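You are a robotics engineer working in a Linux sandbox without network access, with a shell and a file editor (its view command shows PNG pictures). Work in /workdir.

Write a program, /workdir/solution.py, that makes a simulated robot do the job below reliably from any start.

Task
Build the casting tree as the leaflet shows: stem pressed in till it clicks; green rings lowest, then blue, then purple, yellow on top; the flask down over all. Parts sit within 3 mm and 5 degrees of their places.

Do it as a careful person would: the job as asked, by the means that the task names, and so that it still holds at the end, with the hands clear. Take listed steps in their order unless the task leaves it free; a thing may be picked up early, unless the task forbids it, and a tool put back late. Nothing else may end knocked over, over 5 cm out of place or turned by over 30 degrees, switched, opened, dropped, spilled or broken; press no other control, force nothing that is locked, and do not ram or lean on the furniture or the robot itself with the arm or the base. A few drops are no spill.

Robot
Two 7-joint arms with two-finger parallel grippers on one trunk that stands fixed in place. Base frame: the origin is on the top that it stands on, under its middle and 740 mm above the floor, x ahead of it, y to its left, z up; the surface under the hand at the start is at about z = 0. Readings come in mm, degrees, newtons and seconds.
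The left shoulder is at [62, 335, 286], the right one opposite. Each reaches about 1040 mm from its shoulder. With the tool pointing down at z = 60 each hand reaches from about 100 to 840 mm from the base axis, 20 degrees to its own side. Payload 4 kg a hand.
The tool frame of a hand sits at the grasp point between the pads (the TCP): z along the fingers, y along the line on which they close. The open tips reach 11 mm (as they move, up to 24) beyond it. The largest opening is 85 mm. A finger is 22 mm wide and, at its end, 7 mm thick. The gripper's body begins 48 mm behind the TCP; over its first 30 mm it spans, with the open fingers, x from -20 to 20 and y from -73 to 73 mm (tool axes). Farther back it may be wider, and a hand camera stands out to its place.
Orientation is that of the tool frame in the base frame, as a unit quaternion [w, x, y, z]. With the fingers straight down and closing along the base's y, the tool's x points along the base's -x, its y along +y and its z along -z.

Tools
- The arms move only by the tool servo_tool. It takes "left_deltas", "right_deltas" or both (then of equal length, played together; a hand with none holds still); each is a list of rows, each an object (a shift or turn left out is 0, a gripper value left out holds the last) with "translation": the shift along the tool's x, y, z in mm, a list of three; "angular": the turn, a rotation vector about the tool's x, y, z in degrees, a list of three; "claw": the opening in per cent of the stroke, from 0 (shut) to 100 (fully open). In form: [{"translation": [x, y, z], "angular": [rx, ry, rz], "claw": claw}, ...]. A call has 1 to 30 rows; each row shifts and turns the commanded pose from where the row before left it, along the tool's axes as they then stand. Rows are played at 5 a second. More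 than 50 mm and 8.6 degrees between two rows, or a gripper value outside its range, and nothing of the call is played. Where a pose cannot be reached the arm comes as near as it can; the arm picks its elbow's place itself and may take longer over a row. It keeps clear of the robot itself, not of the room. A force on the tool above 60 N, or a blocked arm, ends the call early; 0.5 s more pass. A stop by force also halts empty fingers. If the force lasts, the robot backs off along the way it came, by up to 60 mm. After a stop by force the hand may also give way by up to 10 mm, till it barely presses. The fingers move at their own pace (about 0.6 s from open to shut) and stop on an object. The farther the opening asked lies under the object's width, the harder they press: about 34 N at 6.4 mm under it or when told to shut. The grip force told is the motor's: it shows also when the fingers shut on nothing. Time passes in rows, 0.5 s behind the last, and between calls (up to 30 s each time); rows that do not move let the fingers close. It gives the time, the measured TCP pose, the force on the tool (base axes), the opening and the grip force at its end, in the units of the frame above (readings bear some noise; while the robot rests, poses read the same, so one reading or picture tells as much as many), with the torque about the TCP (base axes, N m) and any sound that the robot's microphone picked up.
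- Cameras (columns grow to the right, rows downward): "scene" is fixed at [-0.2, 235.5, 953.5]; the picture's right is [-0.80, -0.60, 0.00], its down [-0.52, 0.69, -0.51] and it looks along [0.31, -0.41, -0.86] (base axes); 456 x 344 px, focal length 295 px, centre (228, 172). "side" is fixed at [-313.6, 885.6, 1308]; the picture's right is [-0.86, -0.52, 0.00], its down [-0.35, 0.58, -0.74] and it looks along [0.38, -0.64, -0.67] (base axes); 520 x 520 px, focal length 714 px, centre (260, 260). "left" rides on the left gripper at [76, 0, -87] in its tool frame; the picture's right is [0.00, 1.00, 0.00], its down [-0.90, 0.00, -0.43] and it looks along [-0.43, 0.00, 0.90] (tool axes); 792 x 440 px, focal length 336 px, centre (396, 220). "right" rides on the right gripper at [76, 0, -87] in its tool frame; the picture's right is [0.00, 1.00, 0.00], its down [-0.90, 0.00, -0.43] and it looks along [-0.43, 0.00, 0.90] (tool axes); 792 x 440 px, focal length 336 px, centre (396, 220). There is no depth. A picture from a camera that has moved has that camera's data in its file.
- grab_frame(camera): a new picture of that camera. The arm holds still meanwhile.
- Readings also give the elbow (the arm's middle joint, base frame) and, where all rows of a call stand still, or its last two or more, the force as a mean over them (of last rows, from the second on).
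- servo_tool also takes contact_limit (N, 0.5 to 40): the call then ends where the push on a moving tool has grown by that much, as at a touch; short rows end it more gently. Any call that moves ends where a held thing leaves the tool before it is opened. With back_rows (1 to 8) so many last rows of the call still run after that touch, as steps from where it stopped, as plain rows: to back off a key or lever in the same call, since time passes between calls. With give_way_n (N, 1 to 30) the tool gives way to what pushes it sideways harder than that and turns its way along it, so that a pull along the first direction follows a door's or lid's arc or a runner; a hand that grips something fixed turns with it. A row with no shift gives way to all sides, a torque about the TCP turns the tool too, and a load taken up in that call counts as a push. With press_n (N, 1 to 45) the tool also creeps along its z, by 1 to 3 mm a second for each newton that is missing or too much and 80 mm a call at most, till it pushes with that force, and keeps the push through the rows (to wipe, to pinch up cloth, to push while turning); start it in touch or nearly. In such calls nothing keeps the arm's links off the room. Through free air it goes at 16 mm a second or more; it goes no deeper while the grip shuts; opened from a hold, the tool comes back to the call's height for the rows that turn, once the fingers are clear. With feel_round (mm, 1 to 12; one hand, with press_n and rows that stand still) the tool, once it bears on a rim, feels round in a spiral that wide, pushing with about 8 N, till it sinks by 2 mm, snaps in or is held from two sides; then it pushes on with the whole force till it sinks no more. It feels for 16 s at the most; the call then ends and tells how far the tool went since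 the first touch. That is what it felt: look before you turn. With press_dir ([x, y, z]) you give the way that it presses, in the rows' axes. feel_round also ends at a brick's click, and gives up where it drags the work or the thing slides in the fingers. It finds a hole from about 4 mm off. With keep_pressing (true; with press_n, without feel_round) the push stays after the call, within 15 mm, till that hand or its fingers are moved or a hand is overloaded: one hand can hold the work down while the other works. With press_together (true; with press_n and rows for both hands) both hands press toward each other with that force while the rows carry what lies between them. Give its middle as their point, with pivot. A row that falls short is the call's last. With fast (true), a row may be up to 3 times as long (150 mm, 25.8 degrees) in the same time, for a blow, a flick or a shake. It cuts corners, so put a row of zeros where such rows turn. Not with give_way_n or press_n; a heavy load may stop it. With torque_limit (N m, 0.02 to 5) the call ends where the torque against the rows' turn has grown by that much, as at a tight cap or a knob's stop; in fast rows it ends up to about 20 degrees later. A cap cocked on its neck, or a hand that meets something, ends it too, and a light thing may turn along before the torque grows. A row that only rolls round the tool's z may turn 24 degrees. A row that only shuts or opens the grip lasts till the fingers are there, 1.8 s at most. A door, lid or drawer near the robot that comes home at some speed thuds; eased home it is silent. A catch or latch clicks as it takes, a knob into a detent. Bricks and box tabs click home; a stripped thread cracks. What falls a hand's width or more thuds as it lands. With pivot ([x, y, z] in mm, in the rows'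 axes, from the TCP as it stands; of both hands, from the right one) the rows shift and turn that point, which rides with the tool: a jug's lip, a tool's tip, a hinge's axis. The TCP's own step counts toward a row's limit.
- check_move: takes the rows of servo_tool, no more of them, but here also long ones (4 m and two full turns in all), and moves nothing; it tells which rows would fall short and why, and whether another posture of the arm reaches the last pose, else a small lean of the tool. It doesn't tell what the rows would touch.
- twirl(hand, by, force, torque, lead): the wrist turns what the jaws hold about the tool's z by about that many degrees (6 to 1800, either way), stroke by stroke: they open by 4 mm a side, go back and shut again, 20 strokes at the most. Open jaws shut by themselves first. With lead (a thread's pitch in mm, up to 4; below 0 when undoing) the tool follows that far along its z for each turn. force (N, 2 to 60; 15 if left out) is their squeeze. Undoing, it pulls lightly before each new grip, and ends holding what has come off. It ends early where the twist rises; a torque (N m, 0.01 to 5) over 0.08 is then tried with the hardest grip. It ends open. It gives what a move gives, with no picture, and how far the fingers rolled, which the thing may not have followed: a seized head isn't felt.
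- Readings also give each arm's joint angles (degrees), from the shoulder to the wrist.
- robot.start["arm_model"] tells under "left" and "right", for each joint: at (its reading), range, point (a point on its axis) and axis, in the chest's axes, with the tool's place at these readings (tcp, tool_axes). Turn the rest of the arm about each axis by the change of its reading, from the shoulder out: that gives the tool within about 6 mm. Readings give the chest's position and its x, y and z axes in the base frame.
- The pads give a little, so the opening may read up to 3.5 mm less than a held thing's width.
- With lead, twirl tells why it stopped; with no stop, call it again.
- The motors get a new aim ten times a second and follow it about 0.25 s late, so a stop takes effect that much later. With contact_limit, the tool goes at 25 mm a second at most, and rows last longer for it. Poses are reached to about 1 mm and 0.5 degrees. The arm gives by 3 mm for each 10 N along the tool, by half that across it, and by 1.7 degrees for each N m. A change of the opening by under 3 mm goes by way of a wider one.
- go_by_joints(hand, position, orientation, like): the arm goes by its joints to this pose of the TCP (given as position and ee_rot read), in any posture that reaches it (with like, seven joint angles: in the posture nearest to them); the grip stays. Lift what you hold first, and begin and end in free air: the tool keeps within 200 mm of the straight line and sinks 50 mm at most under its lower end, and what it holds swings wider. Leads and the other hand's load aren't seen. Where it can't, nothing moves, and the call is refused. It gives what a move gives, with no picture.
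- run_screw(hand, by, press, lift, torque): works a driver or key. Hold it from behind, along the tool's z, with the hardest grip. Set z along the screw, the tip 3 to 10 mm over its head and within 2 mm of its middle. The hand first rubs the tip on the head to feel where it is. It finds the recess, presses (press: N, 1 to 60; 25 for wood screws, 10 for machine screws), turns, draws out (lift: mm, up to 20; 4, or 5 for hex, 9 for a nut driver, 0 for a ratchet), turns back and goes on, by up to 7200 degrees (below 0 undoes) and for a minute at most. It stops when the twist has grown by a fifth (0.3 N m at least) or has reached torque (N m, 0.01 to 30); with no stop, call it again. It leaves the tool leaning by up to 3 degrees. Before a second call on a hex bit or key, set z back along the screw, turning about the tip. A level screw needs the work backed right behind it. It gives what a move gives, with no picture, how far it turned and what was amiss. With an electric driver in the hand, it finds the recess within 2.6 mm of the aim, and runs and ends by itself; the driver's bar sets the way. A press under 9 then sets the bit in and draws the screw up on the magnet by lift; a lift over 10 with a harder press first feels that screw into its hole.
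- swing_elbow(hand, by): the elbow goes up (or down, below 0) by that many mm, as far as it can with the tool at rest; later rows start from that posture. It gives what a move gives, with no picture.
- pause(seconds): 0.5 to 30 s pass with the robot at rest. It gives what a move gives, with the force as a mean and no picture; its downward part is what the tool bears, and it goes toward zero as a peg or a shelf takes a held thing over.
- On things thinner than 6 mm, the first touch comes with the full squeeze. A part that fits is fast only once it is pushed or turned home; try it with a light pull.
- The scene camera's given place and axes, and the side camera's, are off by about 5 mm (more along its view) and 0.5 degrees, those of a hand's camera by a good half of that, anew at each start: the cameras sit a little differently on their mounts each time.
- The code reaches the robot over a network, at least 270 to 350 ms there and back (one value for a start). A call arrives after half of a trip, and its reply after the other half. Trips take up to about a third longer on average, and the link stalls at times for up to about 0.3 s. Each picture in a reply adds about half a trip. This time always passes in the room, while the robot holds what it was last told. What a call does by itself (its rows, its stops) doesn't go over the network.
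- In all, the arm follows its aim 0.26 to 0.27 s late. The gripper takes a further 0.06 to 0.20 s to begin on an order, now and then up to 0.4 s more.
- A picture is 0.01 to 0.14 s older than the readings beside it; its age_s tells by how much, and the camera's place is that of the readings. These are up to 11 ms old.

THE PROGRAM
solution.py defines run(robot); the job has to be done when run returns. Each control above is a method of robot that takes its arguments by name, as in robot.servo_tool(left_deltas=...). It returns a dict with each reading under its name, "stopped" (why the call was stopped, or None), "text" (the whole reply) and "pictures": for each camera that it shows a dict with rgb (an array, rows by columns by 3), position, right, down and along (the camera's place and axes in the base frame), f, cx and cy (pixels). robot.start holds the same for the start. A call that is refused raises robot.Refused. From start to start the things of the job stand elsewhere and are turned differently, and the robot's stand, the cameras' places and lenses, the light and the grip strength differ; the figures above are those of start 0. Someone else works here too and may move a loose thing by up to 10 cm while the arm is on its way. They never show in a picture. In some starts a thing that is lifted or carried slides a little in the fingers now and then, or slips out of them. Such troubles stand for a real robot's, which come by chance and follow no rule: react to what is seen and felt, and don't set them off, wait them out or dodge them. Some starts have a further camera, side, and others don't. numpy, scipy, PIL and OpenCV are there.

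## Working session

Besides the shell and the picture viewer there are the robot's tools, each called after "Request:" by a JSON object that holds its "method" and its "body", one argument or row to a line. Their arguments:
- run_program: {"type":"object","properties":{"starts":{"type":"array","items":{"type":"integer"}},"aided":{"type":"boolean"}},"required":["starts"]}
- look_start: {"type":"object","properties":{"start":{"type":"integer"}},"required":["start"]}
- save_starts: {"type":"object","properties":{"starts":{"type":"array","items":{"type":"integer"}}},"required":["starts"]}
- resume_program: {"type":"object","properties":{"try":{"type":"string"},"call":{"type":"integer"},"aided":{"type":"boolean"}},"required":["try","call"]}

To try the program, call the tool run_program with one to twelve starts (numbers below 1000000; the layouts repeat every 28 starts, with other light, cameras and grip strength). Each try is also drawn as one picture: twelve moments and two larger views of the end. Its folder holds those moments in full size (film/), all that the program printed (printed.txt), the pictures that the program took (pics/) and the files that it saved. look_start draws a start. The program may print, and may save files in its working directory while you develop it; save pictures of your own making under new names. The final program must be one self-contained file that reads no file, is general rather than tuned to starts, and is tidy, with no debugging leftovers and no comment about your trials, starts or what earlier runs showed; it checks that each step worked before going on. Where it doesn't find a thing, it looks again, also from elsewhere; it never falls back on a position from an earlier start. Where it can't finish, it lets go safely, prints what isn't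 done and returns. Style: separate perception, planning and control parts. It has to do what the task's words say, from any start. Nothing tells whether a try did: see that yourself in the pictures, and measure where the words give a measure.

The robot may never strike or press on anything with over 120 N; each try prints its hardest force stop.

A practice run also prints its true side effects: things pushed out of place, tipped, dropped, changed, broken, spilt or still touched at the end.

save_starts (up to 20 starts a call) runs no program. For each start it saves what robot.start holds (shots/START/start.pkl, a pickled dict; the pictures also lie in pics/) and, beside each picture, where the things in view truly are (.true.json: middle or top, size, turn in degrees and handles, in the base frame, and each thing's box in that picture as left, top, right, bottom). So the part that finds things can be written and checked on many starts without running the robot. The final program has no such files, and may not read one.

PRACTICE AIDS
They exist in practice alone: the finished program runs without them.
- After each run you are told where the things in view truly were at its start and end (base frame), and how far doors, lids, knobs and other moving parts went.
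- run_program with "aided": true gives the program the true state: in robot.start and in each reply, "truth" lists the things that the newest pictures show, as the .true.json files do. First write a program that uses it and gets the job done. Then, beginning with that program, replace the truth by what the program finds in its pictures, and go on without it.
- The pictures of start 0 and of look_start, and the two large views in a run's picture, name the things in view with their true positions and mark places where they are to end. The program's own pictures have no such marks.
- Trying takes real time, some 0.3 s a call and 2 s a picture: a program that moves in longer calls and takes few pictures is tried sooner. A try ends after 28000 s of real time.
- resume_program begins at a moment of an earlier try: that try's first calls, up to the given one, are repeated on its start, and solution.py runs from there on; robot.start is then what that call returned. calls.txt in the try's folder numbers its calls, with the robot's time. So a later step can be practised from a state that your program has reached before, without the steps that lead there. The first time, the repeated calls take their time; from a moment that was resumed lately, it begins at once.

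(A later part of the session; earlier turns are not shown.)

```bash
cd /workdir && cat src/4a_kin.py src/4b_plan.py src/5_control.py
```

```text
# ======================================================================================
# Planning
# ======================================================================================

def straight(start, goal, step=45.0):
    """The poses after start on the straight way to goal, one for each row."""
    distance, angle = start.apart(goal)
    count = int(np.ceil(max(distance / step, angle / 8.0) - 1e-6))
    return [start.toward(goal, k / count) for k in range(1, count + 1)]


class Chain:
    """Kinematics of one arm, for many postures at once."""

    def __init__(self, model, chest, side):
        self.side = side
        self.zero, self.limits = np.array(model["at"]), np.array(model["range"])
        self.points, self.axes = np.array(model["point"]) + chest, unit(model["axis"])
        self.tool = Pose(np.add(model["tcp"], chest), Rotation.from_matrix(np.transpose(model["tool_axes"])).as_matrix())
        self.skews = np.array([np.cross(np.eye(3), axis) for axis in self.axes])

    def forward(self, joints):
        """Tool positions and axes, and each joint's place and axis."""
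        angles = np.radians(np.atleast_2d(joints) - self.zero)[..., None, None]
        R, t = np.tile(np.eye(3), (len(angles), 1, 1)), np.zeros((len(angles), 3))
        places, axes = [], []
        for j, skew in enumerate(self.skews):
            places.append(R @ self.points[j] + t)
            axes.append(R @ self.axes[j])
            R = R @ (np.eye(3) + np.sin(angles[:, j]) * skew + (1 - np.cos(angles[:, j])) * (skew @ skew))
            t = places[-1] - R @ self.points[j]
        return R @ self.tool.p + t, R @ self.tool.R, np.stack(places, 1), np.stack(axes, 1)

    def poses(self, joints):
        return [Pose(p, R) for p, R in zip(*self.forward(joints)[:2])]

    def solve(self, poses, seeds=None, rounds=45):
        """Elbow-up postures for the poses, and how far each stays from the limits (below 0: none found)."""
        p, R = np.array([pose.p for pose in poses]), np.array([pose.R for pose in poses])
        if seeds is None:
            reach = p - 300 * R[:, :, 2] - self.points[1]
            seeds = np.tile([0.0, 25, 0, 95, 0, 60, 0], (len(p), 1))
            seeds[:, 0] = np.degrees(np.arctan2(reach[:, 1], reach[:, 0])) * self.axes[0, 2]
        q = np.array(np.broadcast_to(seeds, (len(p), 7)), float)
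        for k in range(rounds):
            at, axes_now, places, axes = self.forward(q)
            error = np.c_[(p - at) / 300, Rotation.from_matrix(R @ axes_now.transpose(0, 2, 1)).as_rotvec()]
            Jt = np.concatenate([np.cross(axes, at[:, None] - places) / 300, axes], 2)
            J = Jt.transpose(0, 2, 1)
            inverse = Jt @ np.linalg.inv(J @ Jt + 1e-3 * np.eye(6))
            step = (inverse @ error[..., None])[..., 0]
            if k < rounds - 5:
                wish = np.cross(axes, places[:, 3:4] - places)[..., 2] / 400 * (np.arange(7) < 3)
                wish += (np.clip(self.limits[:, 0] + 25 - q, 0, None) - np.clip(q - self.limits[:, 1] + 25, 0, None)) / 40
                step += 0.3 * (wish - (inverse @ (J @ wish[..., None]))[..., 0])
            q += np.degrees(step * np.minimum(1, 0.5 / np.abs(step).max(1, keepdims=True).clip(1e-9)))
            q[:, ::2] = (q[:, ::2] + 180) % 360 - 180
        at, axes_now, _, _ = self.forward(q)
        reached = (np.linalg.norm(p - at, axis=1) < 1) & (np.linalg.norm(R - axes_now, axis=(1, 2)) < 0.02)
        return q, np.where(reached, self.slack(q), -1.0)

    def slack(self, joints):
        return np.minimum(joints - self.limits[:, 0], self.limits[:, 1] - joints).min(-1)


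def tool_centres(poses, balls):
    return np.array([pose(balls[:, :3]) for pose in poses])


def load_balls(kind, hold):
    """Balls on a held thing, in the tool frame."""
    skin = SHAPES[kind].skin
    size = SHAPES[kind].radius / 6
    points = skin[np.unique(np.round(skin / size), axis=0, return_index=True)[1]]
    return np.c_[hold(points), np.full(len(points), size / 3)]


class Scene:
    """The obstacles, apart from one thing that is being handled."""

    def __init__(self, bench, handled=None):
        self.heights = bench.heights
        ground, lowest = bench_grid(CELL), ndimage.minimum_filter(bench.heights, 3)
        clouds = [ground[(lowest < z) & (z < self.heights)] + UP * z for z in np.arange(3, CEILING, 6)]
        clouds.append((ground + UP * self.heights[..., None])[self.heights > 0])
        points = np.concatenate(clouds + [thing.skin for thing in bench.things
                                          if thing is not handled and thing.place != "held"])
        self.floor, self.spot = 0.0, np.zeros(3)
        if handled is not None and handled.lying and handled.place == "loose":
            self.floor, self.spot = handled.skin[:, 2].min(), handled.pose.p
            points = points[(np.linalg.norm(points - self.spot, axis=1) > 45) | (points[:, 2] > self.floor + 3)]
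        self.points = cKDTree(points)

    def clearance(self, poses, balls, most=16.0):
        """The least room around the balls at each tool pose. Fingertips may come close to what they pick from."""
        centres, radii = tool_centres(poses, balls), balls[:, 3]
        room = np.empty(centres.shape[:2])
        for group in (radii < 8, (radii >= 8) & (radii < 20), radii >= 20):
            reach = most + radii[group].max(initial=0)
            room[:, group] = self.points.query(centres[:, group], distance_upper_bound=reach)[0] - radii[group]
        cells = np.round((centres[..., :2] - BENCH[0]) / CELL).astype(int).clip(0, np.array(self.heights.shape) - 1)
        room[centres[..., 2] < self.heights[cells[..., 0], cells[..., 1]] - 3] = -9
        floor = np.where(np.linalg.norm(centres - self.spot, axis=-1) < 45, self.floor, 0)
        room = np.minimum(room, (centres[..., 2] - radii - floor) * np.where(radii < 4, 6, 1) + (radii < 4) * 6)
        return room.min(1).clip(None, most)

    def room_along(self, ways, balls):
        """The least clearance on each of several equally long lists of poses."""
        room = np.full(len(ways), 16.0)
        for stage in zip(*ways):
            open_ = np.flatnonzero(room > LEAST_ROOM)
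            if len(open_):
                room[open_] = np.minimum(room[open_], self.clearance([stage[i] for i in open_], balls))
        return room

    def lets_pass(self, corners, balls):
        """Whether a way has ample room, or near its ends as much as they have themselves."""
        ends = [corners[0], corners[-1]]
        poses = [row for a, b in zip(corners, corners[1:]) for row in straight(a, b, 12)] or ends
        free = np.array([min(np.linalg.norm((pose.p - end.p)[:2]) + 3 * pose.apart(end)[1] for end in ends)
                         for pose in poses])
        least = min(self.clearance(ends, balls).min(), 2.0) - 1
        return np.all(self.clearance(poses, balls, 25) >= np.minimum(least + 0.4 * free, 22))


LEAST_ROOM = 0.8
HANGING = turn(unit([1, 1, 0]) * 180)
WIDTHS = {"stem": 9.5, "green": 22.8, "blue": 22.7, "purple": 22.2, "yellow": 22.8, "flask": 4.0}
OPENINGS = {"stem": 24.0, "green": 31.0, "blue": 31.0, "purple": 31.0, "yellow": 31.0, "flask": 20.0}
STANDOFFS = {"stem": 34.0, "green": 30.0, "blue": 30.0, "purple": 30.0, "yellow": 30.0, "flask": 172.0}
HOVER = 45.0

Grip = namedtuple("Grip", "pose hold cost")
Plan = namedtuple("Plan", "arm grip target cost")


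def alike(kind, pose):
    """The poses in which a thing looks and fits the same."""
    return [pose @ spun(yaw) for yaw in range(0, 360, {"stem": 90, "flask": 15}.get(kind, 180))]


def backed(tool, distance):
    return tool.shifted(-distance * tool.axis)


def grips(thing):
    """Ways to hold a thing: one of its alike poses, that pose in the tool frame, and what speaks against it."""
    if thing.lying:
        return lying_grips(thing)
    if thing.kind == "flask":
        holds = [(Pose([0, side * (FLASK_RADIUS - 1), -depth], HANGING), cost)
                 for side in (1, -1) for depth, cost in ((4, 0), (-3, 0.5))]
    elif thing.kind == "stem":
        holds = [(Pose([0, 0, 17.5], turn(NORTH * lean) @ HANGING @ turn(UP * yaw)), abs(lean) / 15)
                 for lean in (0, 15, -12, 30, 45) for yaw in (0, 22.5, 45, 67.5)]
    else:
        holds = [(Pose([x, 0, z], turn(NORTH * lean) @ HANGING), ((lean - 22) / 22) ** 2 + abs(x) / 8 + (z - 17) / 5)
                 for lean in (2, 12, 22, 32, 42, 55, 70) for x, z in ((0, 17), (0, 19), (4, 18.5), (-4, 18.5))]
    return [Grip(pose, hold, cost) for pose in alike(thing.kind, thing.pose) for hold, cost in holds]


def lying_grips(thing):
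    """The pads take a lying thing with their lowest corners, which stay just off its support."""
    found, height = [], thing.pose.p[2] - thing.skin[:, 2].min()
    sides = [(0, lean) for lean in (48, 38, 28, 15, 0, -15, -30)] + [(180, lean) for lean in (-15, 0, 15, 30)]
    twists = (0, 16, -16, 32, -32) if thing.kind in RINGS else (0,)
    for (flip, lean), twist, list_ in itertools.product(sides, twists, (0, 6, -6) if thing.kind in RINGS else (0,)):
        R = pointing_down(np.zeros(3), heading(thing.pose.axis) + flip + twist, lean).R @ turn(EAST * list_)
        down = -R[2]
        corner = np.array([6 * np.clip(4 * down[0], -1, 1), 0, 18.8])
        spot = corner + unit(down * [1, 0, 1]) * max(0, 5.8 + 21 * abs(down[1]) - height)
        cost = flip / 180 + abs(twist) / 12 + abs(list_) / 3
        found.append(Grip(thing.pose, Pose(spot, R.T @ thing.pose.R), cost))
    return found


def way_out(thing):
    """The step that takes a thing clear of where it stands."""
    return UP * 30 if thing.lying or thing.kind not in RINGS else thing.pose.axis * 24


def pick_way(thing, grip):
    tool = grip.pose @ grip.hold.inverse()
    hover = backed(tool, HOVER)
    lifted = tool.shifted(way_out(thing))
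    return [tool, backed(tool, 10), backed(tool, 25), hover, tool.toward(lifted, 0.5), lifted, hover.shifted(UP * 40)]


def place_way(kind, hold, target):
    tool = target @ hold.inverse()
    before = tool.shifted(approach(kind, target))
    return [tool, backed(tool, 10), backed(tool, 25), backed(tool, HOVER), tool.toward(before, 0.5), before,
            before.shifted(UP * 40)]


def approach(kind, target):
    """The step from a target out to where the way in begins."""
    return (target.axis if target.axis[2] > 0.55 else UP) * STANDOFFS[kind]


def way_costs(scene, ways, kind, arms):
    """For each arm and way, what speaks against it: little room, a leaning tool, joints near their limits."""
    costs = np.full((len(arms), len(ways)), np.inf)
    leans = np.array([angle_between(way[0].axis, -UP) for way in ways])
    chosen = np.flatnonzero(leans < 96)
    room = scene.room_along([ways[i] for i in chosen], hand_balls(OPENINGS[kind]))
    chosen, room = chosen[room > LEAST_ROOM], room[room > LEAST_ROOM]
    for row, arm in zip(costs, arms if len(chosen) else []):
        joints, slack = arm.chain.solve([ways[i][0] for i in chosen])
        for stage in (3, -1):
            others, more = arm.chain.solve([ways[i][stage] for i in chosen], joints, 14)
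            slack = np.minimum(slack, np.where(np.abs(others - joints).max(1) < 120, more, -1))
        aside = np.array([max(0, -arm.side * ways[i][0].p[1] - 100) for i in chosen])
        row[chosen] = np.where(slack > 3, 7 / room + 10 / slack.clip(1) + (leans[chosen] / 45) ** 2 + aside / 150, np.inf)
    return costs


def plan_transfer(bench, thing, targets, arms, options=None):
    """The best arm, grip (of the options, if given) and target for moving a thing. Targets are (pose, cost)."""
    if not targets:
        return None
    scene, options = Scene(bench, thing), options or grips(thing)
    if thing.place == "held":
        first = np.zeros((len(arms), len(options)))
    else:
        first = way_costs(scene, [pick_way(thing, grip) for grip in options], thing.kind, arms)
        first += [grip.cost for grip in options]
        first += [[0.0 if arm.busy else 0.5] for arm in arms]
    keys = [np.r_[grip.hold.p, grip.hold.R.ravel()].round(2).tobytes() for grip in options]
    ranked = [i for i in np.argsort(first.min(0)) if np.isfinite(first[:, i].min())]
    holds = dict(list({keys[i]: options[i].hold for i in ranked}.items())[:max(12, 150 // len(targets))])
    ends = [(key, pose, cost) for key in holds for target, cost in targets for pose in alike(thing.kind, target)]
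    if not ends:
        return None
    second = way_costs(scene, [place_way(thing.kind, holds[key], pose) for key, pose, _ in ends], thing.kind, arms)
    second += [cost for *_, cost in ends]
    same = np.array(keys, object)[:, None] == np.array([key for key, *_ in ends], object)
    total = np.where(same, first[:, :, None] + second[:, None], np.inf)
    a, g, e = np.unravel_index(total.argmin(), total.shape)
    return Plan(arms[a], options[g], ends[e][1], total[a, g, e]) if np.isfinite(total.min()) else None


def plan_route(scene, chain, joints, start, goal, balls, step):
    """Rows that lead from start up, and across by way of the joints, to above the goal.

    Loose things may have been moved, so all but short ways pass higher than the tallest of them stands.
    """
    final, slack = chain.solve([goal])
    hanging = max(pose.p[2] - (pose(balls[:, :3])[:, 2] - balls[:, 3]).min() for pose in (start, goal))
    lowest = hanging + (FLASK_HEIGHT + 15 if scene else CEILING + 20)
    distance, angle = start.apart(goal)
    heights = ([0] if scene and distance + 3 * angle < 70 else []) + [lowest + 40 * k for k in (0, 1, 2, 3, 4, -1)]
    for height in heights if slack[0] > 0 else ():
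        over = [pose.shifted(UP * max(0, height - pose.p[2])) for pose in (start, goal)]
        ends, slack = chain.solve(over, np.array([joints, final[0]]), 25)
        if slack.min() < 0:
            continue
        dense, across = chain.poses(np.linspace(*ends, 150)), [over[0]]
        for pose, after in zip(dense[1:], dense[2:]):
            distance, angle = across[-1].apart(after)
            if distance > step or angle > 7.5:
                across.append(pose)
        corners = [start] + across + [over[1]]
        if scene is None or scene.lets_pass(corners + [goal], balls):
            return [row for a, b in zip(corners, corners[1:]) for row in straight(a, b, step + 2)]
    return None


def homes(bench, kind):
    """The targets, still empty, where things of this kind belong."""
    base, stem = bench.one("base").pose, bench.one("stem")
    tree = stem.pose if stem and stem.place == "built" else base @ Pose(UP * STEM_SEAT)
    if kind in RINGS:
        poses = [tree @ mouth @ Pose(UP * (PEG_TIP - SOCKET_DEPTH)) for mouth in socket_mouths(kind)]
    else:
        poses = [tree if kind == "stem" else base @ Pose(UP * (BASE_FLOOR + FLASK_HEIGHT))]
    if kind == "yellow":
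        poses = [min((poses[0] @ spun(yaw) for yaw in (0, 90)), key=lambda pose: abs(pose.R[:, 0] @ base.R[:, 1]))]
    taken = [thing.pose.p for thing in bench.all(kind, "built")]
    return [(pose, 0.0) for pose in poses if all(np.linalg.norm(pose.p - other) > 12 for other in taken)]


def resting_places(bench, thing, arms):
    """Targets on the bench for putting a thing by. A ring may stand aslant on its peg and sink down flat."""
    spots = free_spots(bench, thing)
    if thing.kind not in RINGS:
        return [(Pose(spot + UP * (FLASK_HEIGHT if thing.kind == "flask" else -STEM_FOOT)), rank / 2)
                for rank, spot in enumerate(spots)]
    (tilt, height), targets = LYING[thing.kind], []
    for spot, yaw in itertools.product(spots[:3], range(0, 360, 90)):
        there = Thing(thing.kind, spun(yaw, spot + UP * height) @ Pose(R=turn(EAST * tilt)))
        plain = [grip for grip in lying_grips(there) if grip.cost == 0]
        plan = plan_transfer(bench.without(thing), there, homes(bench, thing.kind), arms, plain)
        for raised in (0, 20, 40):
            pose = (there.pose @ Pose(-UP * PEG_TIP, turn(-EAST * raised)) @ Pose(UP * PEG_TIP)).shifted(UP * 3)
            targets.append((pose, raised / 15 + (plan.cost if plan else 40)))
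    return targets
# ======================================================================================
# Control
# ======================================================================================

class Trouble(Exception):
    """A step did not go as planned; the job looks again and retries."""


class Stuck(Exception):
    """The job cannot be finished."""


class Arm:
    """One arm with its hand and camera. It tracks the commanded pose, which rows are relative to."""

    def __init__(self, robot, name):
        self.robot, self.name, self.reading = robot, name, robot.start
        self.side = 1 if name == "left" else -1
        self.chain = Chain(robot.start["arm_model"][name], robot.start["chest position"], self.side)
        self.camera = Camera()
        self.aim = self.pose
        self.load = self.hold = self.grasp = None
        self.busy = True
        self.heard = ""

    def sense(self, key):
        return np.array(self.reading[f"{self.name}_{key}"], float)

    @property
    def pose(self):
        w, x, y, z = self.sense("ee_rot")
        return Pose(self.sense("position"), Rotation.from_quat([x, y, z, w]).as_matrix())

    @property
    def joints(self):
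        return self.sense("joint angles")

    @property
    def gap(self):
        return float(self.sense("finger_gap"))

    @property
    def force(self):
        """The push on the tool; a mean where the last call ended at rest."""
        return self.sense("mean force" if f"{self.name}_mean force" in self.reading else "force")

    def _take(self, reply):
        self.reading = reply
        self.heard += str(reply.get("heard") or "")

    def follow(self, poses, gap=None, rest=2, touch=None):
        """Plays one row per pose. With touch (N) it ends at a contact, and returns whether it did."""
        poses = list(poses)
        poses += [poses[-1] if poses else self.aim] * rest
        limits = {"contact_limit": touch} if touch else {}
        for first in range(0, len(poses), 30):
            track = [self.aim] + poses[first:first + 30]
            steps = [a.offset_to(b) for a, b in zip(track, track[1:])]
            rows = [{"translation": s[:3].round(4).tolist(), "angular": s[3:].round(4).tolist()} for s in steps]
            if gap is not None:
                rows[0]["claw"] = float(np.clip(100 * gap / STROKE, 0, 100))
            self._take(self.robot.servo_tool(**{f"{self.name}_deltas": rows}, **limits))
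            stopped = self.reading["stopped"]
            if stopped:
                self.settle()
                if touch and "as was asked" in stopped:
                    return True
                raise Trouble(f"the {self.name} arm was stopped: {stopped}")
            self.aim = track[-1]
        return False

    def move(self, *goals, step=45.0, **options):
        """Goes in straight lines through the goals."""
        poses, last = [], self.aim
        for goal in goals:
            poses += straight(last, goal, step)
            last = goal
        return self.follow(poses, **options)

    def settle(self):
        """Waits until the tool is at rest. The next move starts from where it then truly is."""
        for _ in range(8):
            before = self.pose
            self._take(self.robot.pause(seconds=0.5))
            distance, angle = before.apart(self.pose)
            if distance < 0.25 and angle < 0.12:
                break
        self.aim = self.pose

    def creep(self, goal, lead):
        """Comes to the goal from the side of the step lead, making good on each leg what the last one missed."""
        for share in (1, 0.5, 0):
            self.move(goal.shifted(lead * share), step=4, rest=1)
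            self.settle()

    def open(self, gap):
        self.load = self.hold = self.grasp = None
        self.follow([], gap=gap, rest=1)

    def shut(self):
        self.follow([], gap=0, rest=1)

    def look(self):
        self.settle()
        picture = self.robot.grab_frame(camera=self.name)["pictures"][self.name]
        return self.camera.view(picture, self.pose.p, self.gap)
```

```bash
cd /workdir && cat src/6_job.py
```

```text
# ======================================================================================
# The job
# ======================================================================================

# Where the right hand looks from (x, y, z, yaw, lean); the left one mirrors it about the bench's middle.
LOOKOUTS = [(400, -400, 335, 85, 0), (470, -330, 335, 130, 0), (540, -250, 345, 180, 14),
            (330, -170, 335, 180, -4), (400, -130, 335, 230, 10), (340, -330, 335, 262, 0)]
MOST_TROUBLES = 14


class Builder:
    def __init__(self, robot):
        self.robot = robot
        self.arms = [Arm(robot, "right"), Arm(robot, "left")]
        self.bench = Bench()
        self.surveys = 0
        self.outdated = True

    # Getting about

    def go(self, arm, goal, gap=None, high=False):
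        """Takes the tool to a pose in free air, once the other arm is out of the way."""
        for other in self.arms:
            if other is not arm and other.busy:
                self.park(other)
        arm.busy = True
        self.travel(arm, goal, gap, high)

    def travel(self, arm, goal, gap, high):
        balls, step = hand_balls(max(gap or 0, arm.gap)), 45
        if arm.load:
            balls = np.r_[balls, load_balls(arm.load.kind, arm.hold)]
            step = 20 if arm.load.kind == "flask" else 35
        rows = plan_route(None if high else Scene(self.bench), arm.chain, arm.joints, arm.aim, goal, balls, step)
        if rows is None:
            raise Trouble(f"there is no clear way for the {arm.name} hand")
        arm.follow(rows, gap=gap, rest=3)
        above = arm.aim
        arm.settle()
        distance, angle = arm.pose.apart(above)
        if distance > 8 or angle > 3:
            raise Trouble(f"the {arm.name} hand fell short of its goal")
        if above.apart(goal)[0] > 1 and arm.move(above, goal, step=20, touch=3, rest=1):
            raise Trouble(f"the {arm.name} hand touched something on its way down")

    def park(self, arm):
        self.travel(arm, pointing_down([330, arm.side * 560 - 50, 380], -arm.side * 90), None, True)
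        arm.busy = False

    # Looking

    def survey(self):
        """Looks over the whole bench with both hands, and again from elsewhere while something is missing."""
        views = []
        for shift, swing in ((0, 0), (45, 25), (-45, -25)):
            for arm in sorted(self.arms, key=lambda arm: not arm.busy):
                own = []
                for x, y, z, yaw, lean in LOOKOUTS:
                    place = [x - abs(shift), y + shift if arm.side < 0 else -130 - y - shift, z]
                    self.go(arm, pointing_down(place, -arm.side * (yaw + swing), lean), STROKE, high=True)
                    own.append(arm.look())
                if not self.surveys:
                    calibrate(own)
                views += own
            self.surveys += 1
            self.bench.take_stock(views)
            if not self.bench.missing():
                break
        self.outdated = False

    def look(self, arm):
        """Takes a picture, and notes if it shows that the flask has been moved."""
        view = arm.look()
        self.outdated |= any(has_gone(flask, view) for flask in self.bench.all("flask", "loose"))
        return view

    def measure_hold(self, arm):
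        """Takes a picture and learns from it how the load sits in the hand."""
        view = self.look(arm)
        if not holds_load(arm):
            raise Trouble(f"the {arm.load.kind} part is not in the hand")
        found = locate_held(arm.load.kind, arm.grasp, view)
        if found.quality > 0.3:
            distance, angle = arm.grasp.apart(found.pose)
            arm.hold = found.pose
            if distance > 2 or angle > 3:
                arm.grasp = found.pose
        return view, found.quality > 0.3

    def views_of_tree(self, arm, count):
        """Pictures of the tree from several sides."""
        base, scene, views = self.bench.one("base").pose, Scene(self.bench), []
        for yaw in np.linspace(0, 360, count, endpoint=False):
            poses = []
            for lean, swing in itertools.product((-15, -5, 5), (0, 20, -20, 40, -40)):
                tool = pointing_down(np.zeros(3), yaw + swing, lean)
                camera = tool @ CAMERA_MOUNT
                poses.append(tool.shifted(base(UP * 125) - 200 * camera.axis - camera.p))
            usable = (arm.chain.solve(poses)[1] > 8) & (scene.clearance(poses, hand_balls(STROKE)) > 12)
            if usable.any():
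                self.go(arm, poses[usable.argmax()], STROKE)
                views.append(self.look(arm))
        return views

    # Picking up

    def choose(self, kind):
        """The thing to take next, the plan for it, and whether that builds it in or only puts it by."""
        bench, targets = self.bench, homes(self.bench, kind)
        things = bench.all(kind, "askew") or bench.all(kind, "loose")
        if not things:
            raise Trouble(f"no {kind} part was found")
        plans = [(thing, plan_transfer(bench, thing, targets, self.arms), True) for thing in things]
        if not any(plan for _, plan, _ in plans):
            flask = bench.one("flask")
            if flask and any(plan_transfer(bench.without(flask), thing, targets, self.arms) for thing in things):
                things = [flask]
            plans = [(thing, plan_transfer(bench, thing, resting_places(bench, thing, self.arms), self.arms), False)
                     for thing in things]
        if not any(plan for _, plan, _ in plans):
            raise Trouble(f"no hand can get at a {kind} part")
        return min((entry for entry in plans if entry[1]), key=lambda entry: entry[1].cost)

    def pick(self, thing, plan):
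        """Looks at the thing from close by and takes it. Returns False if it needs a new plan."""
        arm, hold, kind = plan.arm, plan.grip.hold, thing.kind
        thing.pose = plan.grip.pose
        planned = thing.pose @ hold.inverse()
        self.go(arm, backed(planned, HOVER), OPENINGS[kind])
        found = locate(thing, [self.look(arm)])
        if found is None:
            self.bench.unconfirmed.append(thing.pose.p)
            raise Trouble(f"the {kind} part is not where it was")
        if self.outdated:
            raise Trouble("the flask is not where it was")
        thing.pose = min(alike(kind, found.pose), key=lambda pose: pose.apart(thing.pose)[1])
        tool = thing.pose @ hold.inverse()
        distance, angle = tool.apart(planned)
        if distance > 3 or angle > (2.5 if thing.lying else 6):
            return False
        arm.creep(backed(tool, 24), -10 * tool.axis)
        if arm.move(tool.shifted(UP * 3 * thing.lying), step=4, touch=3.5, rest=1):
            raise Trouble(f"the hand touched something on its way to the {kind} part")
        arm.settle()
        if thing.lying and arm.move(tool, step=0.7, touch=2):
            arm.move(arm.aim.shifted(UP * 1.5))
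        grasp = arm.pose.inverse() @ thing.pose
        grasp.p[1] = hold.p[1]
        arm.shut()
        if abs(arm.gap - WIDTHS[kind]) > 3.5:
            raise Trouble(f"the fingers missed the {kind} part")
        step = way_out(thing)
        arm.load, arm.hold, arm.grasp, thing.place = thing, grasp, grasp, "held"
        arm.move(arm.aim.shifted(step), step=5, rest=1)
        return True

    # Putting in place

    def deliver(self, arm, building):
        """Builds in what the hand holds or, if that is not wanted or not possible, puts it by."""
        thing = arm.load
        self.measure_hold(arm)
        options, plan = [Grip(None, arm.hold, 0)], None
        if building:
            plan = plan_transfer(self.bench, thing, homes(self.bench, thing.kind), [arm], options)
        if plan is None:
            building = False
            plan = plan_transfer(self.bench, thing, resting_places(self.bench, thing, self.arms), [arm], options)
        if plan is None:
            raise Trouble(f"there is no place for the {thing.kind} part as it is held")
        self.go(arm, (plan.target @ arm.hold.inverse()).shifted(approach(thing.kind, plan.target)))
        if not building:
            self.put_by(arm, plan.target)
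        elif thing.kind == "flask":
            self.lower_flask(arm, plan.target)
        elif thing.kind == "stem":
            self.press_stem(arm, plan.target)
        else:
            self.insert_ring(arm, plan.target)

    @staticmethod
    def let_go(arm, pose, place):
        thing = arm.load
        arm.open(OPENINGS[thing.kind])
        thing.pose, thing.place = pose, place
        arm.move(backed(arm.aim, 20), step=4, rest=0)
        arm.move(backed(arm.aim, HOVER - 20), step=12, rest=1)

    def put_by(self, arm, target):
        thing = arm.load
        self.measure_hold(arm)
        tool = target @ arm.hold.inverse()
        arm.move(tool.shifted(UP * 12), step=15)
        arm.settle()
        arm.move(tool.shifted(UP * 10), tool.shifted(-UP * 6), step=1.5, touch=6 if thing.kind == "flask" else 2)
        self.let_go(arm, arm.pose @ arm.hold, "loose")
        if thing.kind in RINGS:
            thing.pose = ring_at(thing.kind, np.r_[thing.pose.p[:2], 4], [self.look(arm)], 8).pose
        self.outdated |= locate(thing, [self.look(arm)]) is None

    def line_up(self, arm, target, distance, landmark):
        """Holds the load before its target. Returns the target as this hand's camera sees it from there."""
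        for _ in range(4):
            before = arm.hold
            arm.move((target @ before.inverse()).shifted(target.axis * distance), step=8)
            view, seen = self.measure_hold(arm)
            if seen and before.apart(arm.hold)[0] < 2 and before.apart(arm.hold)[1] < 3:
                found = fit(landmark.kind, landmark.pose, [view], np.array([1, 1, 0.3, 0.1, 0.1, 0.5]))
                return target.shifted((found.pose.p - landmark.pose.p) * (found.quality > 0.4))
        raise Trouble(f"the {arm.load.kind} part cannot be made out in the hand")

    @staticmethod
    def push_in(arm, target, start, force):
        """Pushes the load along the target's axis until it meets this force. Returns how much is left to go."""
        tool = target @ arm.hold.inverse()
        if start:
            arm.creep(tool.shifted(target.axis * start), target.axis * 6)
        ahead = ((arm.pose @ arm.hold).p - target.p) @ target.axis
        arm.move(tool.shifted(target.axis * (ahead - 1)), tool.shifted(-target.axis * 2.5), step=1.3, touch=force)
        return float(((arm.pose @ arm.hold).p - target.p) @ target.axis)

    def press_stem(self, arm, home):
        stem = arm.load
        for _ in range(4):
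            target = self.line_up(arm, home, STANDOFFS["stem"], self.bench.one("base"))
            arm.heard = ""
            left = self.push_in(arm, target, STEM_HOLE_DEPTH + 4, 6)
            if left < 6 and "snap" not in arm.heard:
                left = self.push_in(arm, target, 0, 18)
            if "snap" in arm.heard:
                self.let_go(arm, home, "built")
                return self.measure_tree(arm, stem)
            arm.move(arm.aim.shifted(home.axis * (STANDOFFS["stem"] - left)), step=4)
        raise Trouble("the stem does not click in")

    def measure_tree(self, arm, stem):
        found = fit("stem", stem.pose, self.views_of_tree(arm, 3), np.array([1.5, 1.5, 1.5, 1, 1, 2]))
        if found.quality < GOOD or abs(found.pose.p[2] - stem.pose.p[2]) > 3:
            stem.place = "loose"
            raise Trouble("the stem does not sit in the base")
        stem.pose = found.pose

    def insert_ring(self, arm, home):
        ring = arm.load
        for aside in ((0, 0), (0, 0), (0, 1.4), (0, -1.4), (1.4, 0), (-1.4, 0), (0, 2.8), (0, -2.8)):
            target = self.line_up(arm, home, STANDOFFS[ring.kind] - 4, self.bench.one("stem")) @ Pose([*aside, 0])
            left = self.push_in(arm, target, SOCKET_DEPTH + 3, 5)
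            if 2.5 <= left < SOCKET_DEPTH - 3:
                left = self.push_in(arm, target, 0, 9)
            if left < 2.5:
                ring.home = home
                self.let_go(arm, seated(home, ring.kind), "built")
                return self.check_rings(arm, [ring], [self.look(arm)])
            arm.move(arm.aim.shifted(home.axis * (SOCKET_DEPTH + 6 - left)), step=4, rest=0)
        raise Trouble(f"the {ring.kind} ring does not go into its socket")

    def check_rings(self, arm, rings, views):
        """Marks the rings that are gone from their sockets or sit badly; in doubt it looks from more sides."""
        verdicts = [judge_ring(ring.kind, ring.home, views) for ring in rings]
        if len(views) < 3 and not all(right and found.quality > 0.35 for found, right in verdicts):
            views = views + self.views_of_tree(arm, 3)
            verdicts = [judge_ring(ring.kind, ring.home, views) for ring in rings]
        for ring, (found, right) in zip(rings, verdicts):
            if found.quality < 0.15:
                ring.place, self.outdated = "loose", True
            elif not right and ring.tries < 2:
                ring.pose, ring.place, ring.tries = found.pose, "askew", ring.tries + 1

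    def lower_flask(self, arm, home):
        flask = arm.load
        for _ in range(3):
            for height in (STANDOFFS["flask"] - 8, 125, 85, 45, 24):
                touched = arm.move((home @ arm.hold.inverse()).shifted(UP * height), step=4, touch=2.5)
                if touched:
                    break
                self.measure_hold(arm)
                arm.move((home @ arm.hold.inverse()).shifted(UP * (height - 2)), step=2, rest=1)
            if not touched and self.push_in(arm, home, 15, 8) < 2.5:
                self.let_go(arm, home, "built")
                arm.move(arm.aim.shifted(UP * 25))
                found = locate(flask, [arm.look()])
                if found is None or np.linalg.norm(found.pose.p - home.p) > 3:
                    flask.place = "loose"
                    raise Trouble("the flask does not sit on the base")
                return
            arm.move(arm.aim.shifted(UP * 12), step=4)
            self.measure_hold(arm)
            arm.move((home @ arm.hold.inverse()).shifted(UP * STANDOFFS["flask"]), step=6)
        raise Trouble("the flask does not go down over the tree")

    # The whole

    def undone(self):
        """The kinds of parts that are not all built in, in the order in which they are due."""
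        return [kind for kind in ORDER if len(self.bench.all(kind, "built")) < COUNTS[kind]]

    def step(self):
        """Builds in one part, or does what has to come before that."""
        if self.outdated:
            self.survey()
        if not self.bench.one("base"):
            raise Stuck("the base was not found")
        if self.undone()[0] == "flask":
            arm = next(arm for arm in self.arms if arm.busy)
            self.check_rings(arm, [ring for ring in self.bench.things if ring.home], self.views_of_tree(arm, 4))
            if self.outdated:
                return
        kind = self.undone()[0]
        for _ in range(4):
            thing, plan, building = self.choose(kind)
            if self.pick(thing, plan):
                return self.deliver(plan.arm, building)
        raise Trouble(f"the {kind} part cannot be made out")

    def free_hands(self):
        """Puts by what a hand still holds, and gets the fingers clear of what is around them."""
        for arm in self.arms:
            if arm.busy:
                arm.settle()
                if arm.load and holds_load(arm):
                    self.deliver(arm, False)
                    continue
                if arm.load:
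                    arm.load.place = "loose"
                arm.open(max(arm.gap + 8, 20) if arm.gap < 30 else arm.gap)
                if arm.aim.p[2] < CEILING:
                    arm.move(backed(arm.aim, 30), step=6)

    def build(self):
        troubles, troubled = 0, False
        while self.undone():
            try:
                if troubled:
                    self.free_hands()
                troubled = False
                self.step()
            except (Trouble, self.robot.Refused) as trouble:
                troubles, troubled, self.outdated = troubles + 1, True, True
                print(f"Trying again: {trouble}")
                if troubles > MOST_TROUBLES:
                    raise Stuck(str(trouble))

    def withdraw(self):
        """Ends with the hands empty and away from the work."""
        for arm in self.arms:
            with contextlib.suppress(Trouble, self.robot.Refused):
                if arm.load:
                    self.free_hands()
            with contextlib.suppress(Trouble, self.robot.Refused):
                if arm.load:
                    arm.move(arm.aim.shifted(-UP * arm.aim.p[2]), step=5, touch=2 + 4 * (arm.load.kind == "flask"))
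                    self.let_go(arm, arm.pose @ arm.hold, "loose")
                if arm.busy:
                    self.park(arm)


def holds_load(arm):
    return abs(arm.gap - WIDTHS[arm.load.kind]) < 0.7 * WIDTHS[arm.load.kind]


def run(robot):
    builder = Builder(robot)
    try:
        builder.build()
        print("The casting tree is built.")
    except Stuck as reason:
        print(f"Not finished, as {reason}. Still to be built in: {', '.join(builder.undone())}.")
    builder.withdraw()
```

```bash
cd /workdir && ls runs | tail -8 && grep -n -B8 -A6 -m1 "fell short" runs/016_start0/log.txt | cut -c1-230; echo; grep -n -B6 -A8 -m1 "fell short" runs/016_start7/log.txt | cut -c1-230; cat dev/L.py dev/dry.py
```

```text
015_start0
015_start2
015_start3
015_start7
016_start0
016_start2
016_start3
016_start7
156-[1043.6  1348]  held 61 q0.95 gap22.4 d [ 0.1 -0.  -0.1] [0.  0.2 0.1] TRUE d[-0.3  0.3  0.1] yaw-92 tilt0 (mine 0.2)
157-[1056.4  1363]   at right [ 386. -110.  186.] q [  41   32    8   89    0   78 -167] elbow [ 234 -187  641]
158-[1059.3  1369]  held 62 q0.96 gap22.4 d [ 0.3  0.  -0.2] [-0.  -0.1  0. ] TRUE d[-0.6 -0.   0.1] yaw137 tilt41 (mine 40.8)
159-[1059.3  1369]  lineup [ 0.04 -0.18  0.01]
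160-[1069.5  1380]   creep [ 0.3 -0.3 -0.2  0.2  0.3 -0.3]
161-[1073.4  1387]  push left -0.8 off [ 0.3 -0.4 -0.8 -0.5 -0.1  0.1] F [-1.9 -0.1  2.9]
162-[1079.6  1399]  judge 63 purple q0.84 True [ 0.1  0.5 -0.8 -1.6  0.7 -0.6] TRUE d[-0.6 -0.2  0.6] yaw137 tilt46 (mine 44.5)
163-[1079.6  1399] CHOOSE purple [ 292. -396.   35.] left cost 5.8 hold [ 0.  0. 17.] ax[-0.53 -0.   -0.85] yaw90.0 to [ 329. -171.  149.] True
164:[1100.1  1417] TROUBLE the left hand fell short of its goal
165-[1103.6  1420] TROUBLE there is no clear way for the left hand
166-[1107.4  1424] TROUBLE there is no clear way for the left hand
167-[1111.2  1427] TROUBLE there is no clear way for the left hand
168-[1115.0  1431] TROUBLE there is no clear way for the left hand
169-[1118.7  1434] TROUBLE there is no clear way for the left hand
170-[1122.5  1438] TROUBLE there is no clear way for the left hand

162-[1075.7  1410]  lineup [-0.02 -0.16  0.02]
163-[1084.7  1419]   creep [ 0.8  0.5  0.2 -0.3 -0.3  0. ]
164-[1088.2  1423]    reply touch None [324.7  25.9 164.6] [-0.8  0.  -0.5]
165-[1090.9  1429]  push left 0.0 off [-0.4 -0.3  0.  -0.1 -0.3  0.1] F [2.7 0.2 0.9]
166-[1098.7  1440]  judge 63 purple q0.81 True [-1.   0.9 -0.5 -1.1 -2.4  0. ] TRUE d[-0.4 -0.3 -0.2] yaw-47 tilt45 (mine 45.0)
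167-[1098.7  1442] CHOOSE purple [ 225. -242.   34.] left cost 5.3 hold [ 0.  0. 19.] ax[-0.38 -0.   -0.93] yaw90.0 to [279.  21. 147.] True
168:[1107.9  1450] TROUBLE the left hand fell short of its goal
169-[1123.4  1464] TROUBLE the left hand fell short of its goal
170-[1209.5  1569] STOCK missing [] [('base', [300.0, 0.0, -1.0]), ('purple', [229.0, -284.0, 35.0]), ('purple', [224.0, -242.0, 34.0]), ('yellow', [35.0, -133.0, 5.0]), ('flask', [385.0, -258.0, 151.0])]
171-[1209.5  1570] CHOOSE purple [ 224. -242.   34.] left cost 5.8 hold [ 0.  0. 19.] ax[-0.38 -0.   -0.93] yaw90.0 to [279.  21. 147.] True
172-[1242.8  1595] TROUBLE the left hand fell short of its goal
173-[1250.6  1604] TROUBLE the left hand fell short of its goal
174-[1257.8  1610] TROUBLE the left hand fell short of its goal
175-[1265.0  1617] TROUBLE the left hand fell short of its goal
176-[1272.1  1623] TROUBLE the left hand fell short of its goal
"""loads logged views of a run"""
from S import *
_cams={}
def lv(run,n):
    d=pickle.load(open(f'/workdir/runs/{run}/v{n:03d}.pkl','rb')); c=Camera(); c.mount=Pose(*d['mount']); c.wood=d['wood']
    v=View(c,d['rgb'],d['f'],(396,220),Pose(d['p'],d['R']),d['gap']); v.name=d['name']; v.truth=d['truth']; v.n=n
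    v.things=[Thing(k,Pose(p,R),pl) for k,p,R,pl in d['things']]; v.hold=[(k,Pose(p,R)) for k,p,R in d['hold']]
    return v
def over(v,items,sc=2,crop=None):
    im=cv2.resize(v.rgb,None,fx=sc,fy=sc,interpolation=cv2.INTER_CUBIC)
    for k,pose,col in items:
        try: P,n=outline(SHAPES[k],pose,v,1.0)
        except Exception: continue
        for p in np.round((v.project(pose(P))+0.5)*sc-0.5).astype(int):
            if 0<=p[0]<im.shape[1] and 0<=p[1]<im.shape[0]: im[p[1],p[0]]=col
    if crop: im=im[crop[1]*sc:crop[3]*sc,crop[0]*sc:crop[2]*sc]
    return im
def save(im): cv2.imwrite('/workdir/v/a.png',im[...,::-1])
def bench_at(run,v):
    fs=[f for f in sorted(glob.glob(f'/workdir/runs/{run}/bench*.pkl')) if int(f[-7:-4])<=v.n]
    return Bench(v.things,pickle.load(open(fs[-1],'rb'))[1])
"""dry run: perfect kinematic robot, perception mocked"""
import S
from S import *
from t9 import bench_of
class Fake:
    class Refused(Exception): pass
    def __init__(s,st):
        s.start=st; s.r=dict(st); s.ch={n:Chain(st['arm_model'][n],st['chest position'],1) for n in('left','right')}; s.p={}; s.t=0; s.short=0
        for n in s.ch:
            w,x,y,z=st[n+'_ee_rot']; s.p[n]=Pose(st[n+'_position'],Rotation.from_quat([x,y,z,w]).as_matrix())
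    def out(s,stop=None,heard=None):
        for n,p in s.p.items():
            x,y,z,w=Rotation.from_matrix(p.R).as_quat(); s.r[n+'_position']=p.p; s.r[n+'_ee_rot']=[w,x,y,z]
        s.t+=0.9; s.r.update(stopped=stop,heard=heard,time=s.t); return dict(s.r)
    def pause(s,seconds): s.t+=seconds; return s.out()
    def servo_tool(s,contact_limit=None,**k):
        (key,rows),=k.items(); n=key[:-7]; arm=[a for a in s.b.arms if a.name==n][0]; assert 1<=len(rows)<=30
        stop=heard=None
        for r in rows:
            d,a=np.linalg.norm(r['translation']),np.linalg.norm(r['angular']); assert d<=50 and a<=8.6,(d,a)
            s.t+=max(.2,d/25 if contact_limit else 0)
            s.p[n]=s.p[n].nudged(np.r_[r['translation'],r['angular']])
            if 'claw' in r:
                g=r['claw']*.85
                if g==0: g=WIDTHS[min((t for t in s.b.bench.things if t.kind!='base'),key=lambda t:np.linalg.norm(t.skin-s.p[n]([0,0,17]),axis=1).min()).kind]
                s.r[n+'_finger_gap']=g
            if d>6 or a>1:
                q,sl=s.ch[n].solve([s.p[n]],np.array(s.r[n+'_joint angles']),10); s.r[n+'_joint angles']=q[0]; s.short+=sl[0]<0
            if contact_limit and arm.load:
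                at=s.p[n]@arm.hold
                if any(np.linalg.norm(at.p-h.p)<3 and (at.p-h.p)@h.axis<0 for h,_ in homes(s.b.bench,arm.load.kind)): stop,heard='as was asked','snap'; break
                if at(SHAPES[arm.load.kind].skin)[:,2].min()<0: stop='as was asked'; break
        return s.out(stop,heard)
def dry(s,bench=None,hook=None):
    b,st=bench or bench_of(s); rb=Fake(st); B=Builder(rb); rb.b=B; t0=time.time(); out=[]
    S.Arm.look=lambda a:a.settle(); S.calibrate=lambda v:None
    def stock(self,views):
        if not self.things: self.things,self.heights=b.things,b.heights
    S.Bench.take_stock=stock; S.locate=lambda t,v:Fit(t.pose,1,0); S.locate_held=lambda k,h,v:Fit(h,1,0); S.fit=lambda k,p,*a,**kw:Fit(p,1,0)
    S.judge_ring=lambda k,h,v:(Fit(h,1,0),True); S.has_gone=lambda f,v:False
    S.ring_at=lambda k,pl,v,r:Fit(spun(heading(B.last.pose.axis)+90,np.r_[pl[:2],LYING[k][1]])@Pose(R=turn(EAST*LYING[k][0])),1,0)
    ch=B.choose
    def choose(k):
        r=ch(k); B.last=r[0]; out.append(f"{r[0].kind[0]}{r[1].arm.name[0]}{r[1].cost:.0f}{'' if r[2] else '*'}"); return r
    B.choose=choose
    if hook: hook(B)
    try: B.build()
    except Stuck as e: print('STUCK',e)
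    B.withdraw(); print(s,' '.join(out),'short',rb.short,'sim',round(rb.t),'cpu',round(time.time()-t0),flush=True)
if __name__=='__main__':
    for s in map(int,sys.argv[1:]): dry(s)
```

```bash
cd /workdir && grep -n "  at \|CHOOSE" runs/016_start0/log.txt | cut -c1-170 | tail -32; awk '$0 ~ /1[01][0-9][0-9]\./' runs/016_start0/calls.txt | tail -40 | cut -c1-300; ls runs/016_start0 | grep -v "^v"
```

```text
27:[ 290.2   404]   at right [ 390. -187.  136.] q [-24  44 -58 105  23  62  97] elbow [ 318 -451  590]
34:[ 313.6   441] CHOOSE green [153. -52.  35.] left cost 5.0 hold [ 0.  0. 19.] ax[-0.38 -0.   -0.93] yaw90.0 to [ 369. -129.   95.] True
35:[ 341.0   465]   at left [176. -61.  94.] q [ 47  44 -26  95   2  61 -47] elbow [261 121 591]
40:[ 377.1   510]   at left [ 386. -110.  135.] q [ 15  54 -55  82  27  58  65] elbow [384 250 540]
51:[ 420.1   573] CHOOSE green [164. -11.  35.] left cost 5.3 hold [ 0.  0. 19.] ax[-0.38 -0.   -0.93] yaw90.0 to [ 328. -130.   95.] True
52:[ 435.4   586]   at left [187. -15.  94.] q [ 40  38 -23 106  -4  52 -48] elbow [262 168 621]
57:[ 465.6   626]   at left [ 309. -113.  136.] q [ 52  30 -17 108  31  30 -48] elbow [191 171 654]
64:[ 490.3   659] CHOOSE green [173.  30.  35.] left cost 3.2 hold [ 0.  0. 17.] ax[-0.38 -0.   -0.93] yaw90.0 to [ 329. -171.   95.] True
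65:[ 501.9   668]   at left [196.  23.  92.] q [ 38  37 -22 109  -2  53 -40] elbow [258 181 626]
70:[ 536.9   708]   at left [ 311. -190.  134.] q [  73   51    2   62   15   76 -123] elbow [160  20 552]
76:[ 560.5   748] CHOOSE blue [228.  60.  35.] left cost 4.2 hold [ 0.  0. 19.] ax[-0.38 -0.   -0.93] yaw90.0 to [ 348. -121.  122.] True
77:[ 579.9   764]   at left [252.  57.  94.] q [ 30  36 -19 109  -4  54 -37] elbow [276 212 628]
82:[ 610.0   799]   at left [347. -95. 162.] q [ 25  32 -35 102  13  36  25] elbow [263 242 646]
88:[ 633.5   832] CHOOSE blue [198. -63.  34.] left cost 4.7 hold [ 0.  0. 17.] ax[-0.21 -0.   -0.98] yaw90.0 to [ 320. -151.  122.] True
89:[ 647.9   845]   at left [210. -68.  95.] q [ 52  39 -17  98   3  54 -45] elbow [225 128 615]
94:[ 677.1   879]   at left [ 293. -152.  159.] q [  82   37    4   90   33   55 -102] elbow [ 99  80 620]
100:[ 701.6   915] CHOOSE blue [218.  19.  35.] right cost 4.8 hold [ 0.  0. 19.] ax[-0.38 -0.   -0.93] yaw90.0 to [ 378. -149.  121.] True
101:[ 728.8   939]   at right [196.  27.  94.] q [ 49  47 -56 113  62  70  21] elbow [ 266 -105  580]
106:[ 762.4   980]   at right [ 403. -149.  162.] q [-17  62 -82  92  43  88 112] elbow [ 409 -449  488]
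113:[ 785.7  1016] CHOOSE blue [208. -22.  34.] right cost 3.0 hold [ 0.  0. 17.] ax[-0.38 -0.   -0.93] yaw90.0 to [ 350. -179.  121.] True
114:[ 804.7  1034]   at right [231. -27.  92.] q [ 23  37 -30 113  -3  45 -58] elbow [ 292 -238  623]
119:[ 839.7  1078]   at right [ 350. -205.  160.] q [-33  18 -46 128  -9  35  87] elbow [ 161 -403  685]
126:[ 862.8  1126] CHOOSE purple [ 285. -270.   35.] right cost 3.8 hold [ 0.  0. 19.] ax[-0.38 -0.   -0.93] yaw90.0 to [ 370. -170.  148.] True
127:[ 881.3  1143]   at right [ 309. -265.   94.] q [  0  32 -17 118   8  55 -13] elbow [ 282 -334  646]
132:[ 911.5  1183]   at right [ 389. -187.  189.] q [-25  32 -52 105   8  62 109] elbow [ 256 -434  644]
138:[ 935.1  1224] CHOOSE purple [ 289. -354.   35.] right cost 4.4 hold [ 0.  0. 19.] ax[-0.38 -0.   -0.93] yaw90.0 to [ 328. -130.  149.] True
139:[ 952.3  1238]   at right [ 314. -351.   94.] q [-10  31 -11 119  10  54  -2] elbow [ 271 -373  651]
144:[ 982.9  1276]   at right [ 309. -113.  190.] q [  74   14   19  120   18   51 -110] elbow [  93 -232  697]
151:[1006.3  1313] CHOOSE purple [ 287. -312.   35.] right cost 2.8 hold [ 0.  0. 17.] ax[-0.38 -0.   -0.93] yaw90.0 to [ 369. -129.  148.] True
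152:[1021.4  1326]   at right [ 311. -312.   92.] q [ -5  30 -10 120   4  52  -9] elbow [ 274 -359  650]
157:[1056.4  1363]   at right [ 386. -110.  186.] q [  41   32    8   89    0   78 -167] elbow [ 234 -187  641]
163:[1079.6  1399] CHOOSE purple [ 292. -396.   35.] left cost 5.8 hold [ 0.  0. 17.] ax[-0.53 -0.   -0.85] yaw90.0 to [ 329. -171.  149.] True
551 1103.6 s servo_tool
552 1105.2 s pause
553 1106.3 s servo_tool
554 1107.4 s servo_tool
555 1109.1 s pause
556 1110.1 s servo_tool
557 1111.2 s servo_tool
558 1112.8 s pause
559 1113.9 s servo_tool
560 1115.0 s servo_tool
561 1116.6 s pause
562 1117.7 s servo_tool
563 1118.7 s servo_tool
564 1120.3 s pause
565 1121.4 s servo_tool
566 1122.5 s servo_tool
567 1124.1 s pause
568 1125.2 s servo_tool
569 1126.3 s servo_tool
570 1127.9 s pause
571 1129.0 s servo_tool
572 1130.2 s servo_tool
573 1131.8 s pause
574 1132.9 s servo_tool
575 1134.0 s servo_tool
576 1135.5 s pause
577 1136.6 s servo_tool
578 1137.7 s servo_tool
579 1139.2 s pause
580 1140.3 s servo_tool
581 1141.5 s servo_tool
582 1143.1 s pause
583 1144.2 s servo_tool
584 1145.2 s servo_tool
585 1146.8 s pause
586 1147.8 s servo_tool
587 1148.9 s servo_tool
588 1150.5 s pause
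589 1151.5 s servo_tool
590 1152.6 s servo_tool
bench012.pkl
calls.txt
film
film.png
log.txt
pics
printed.txt
solution.py
start.pkl
```

View /workdir/runs/016_start0/film.png

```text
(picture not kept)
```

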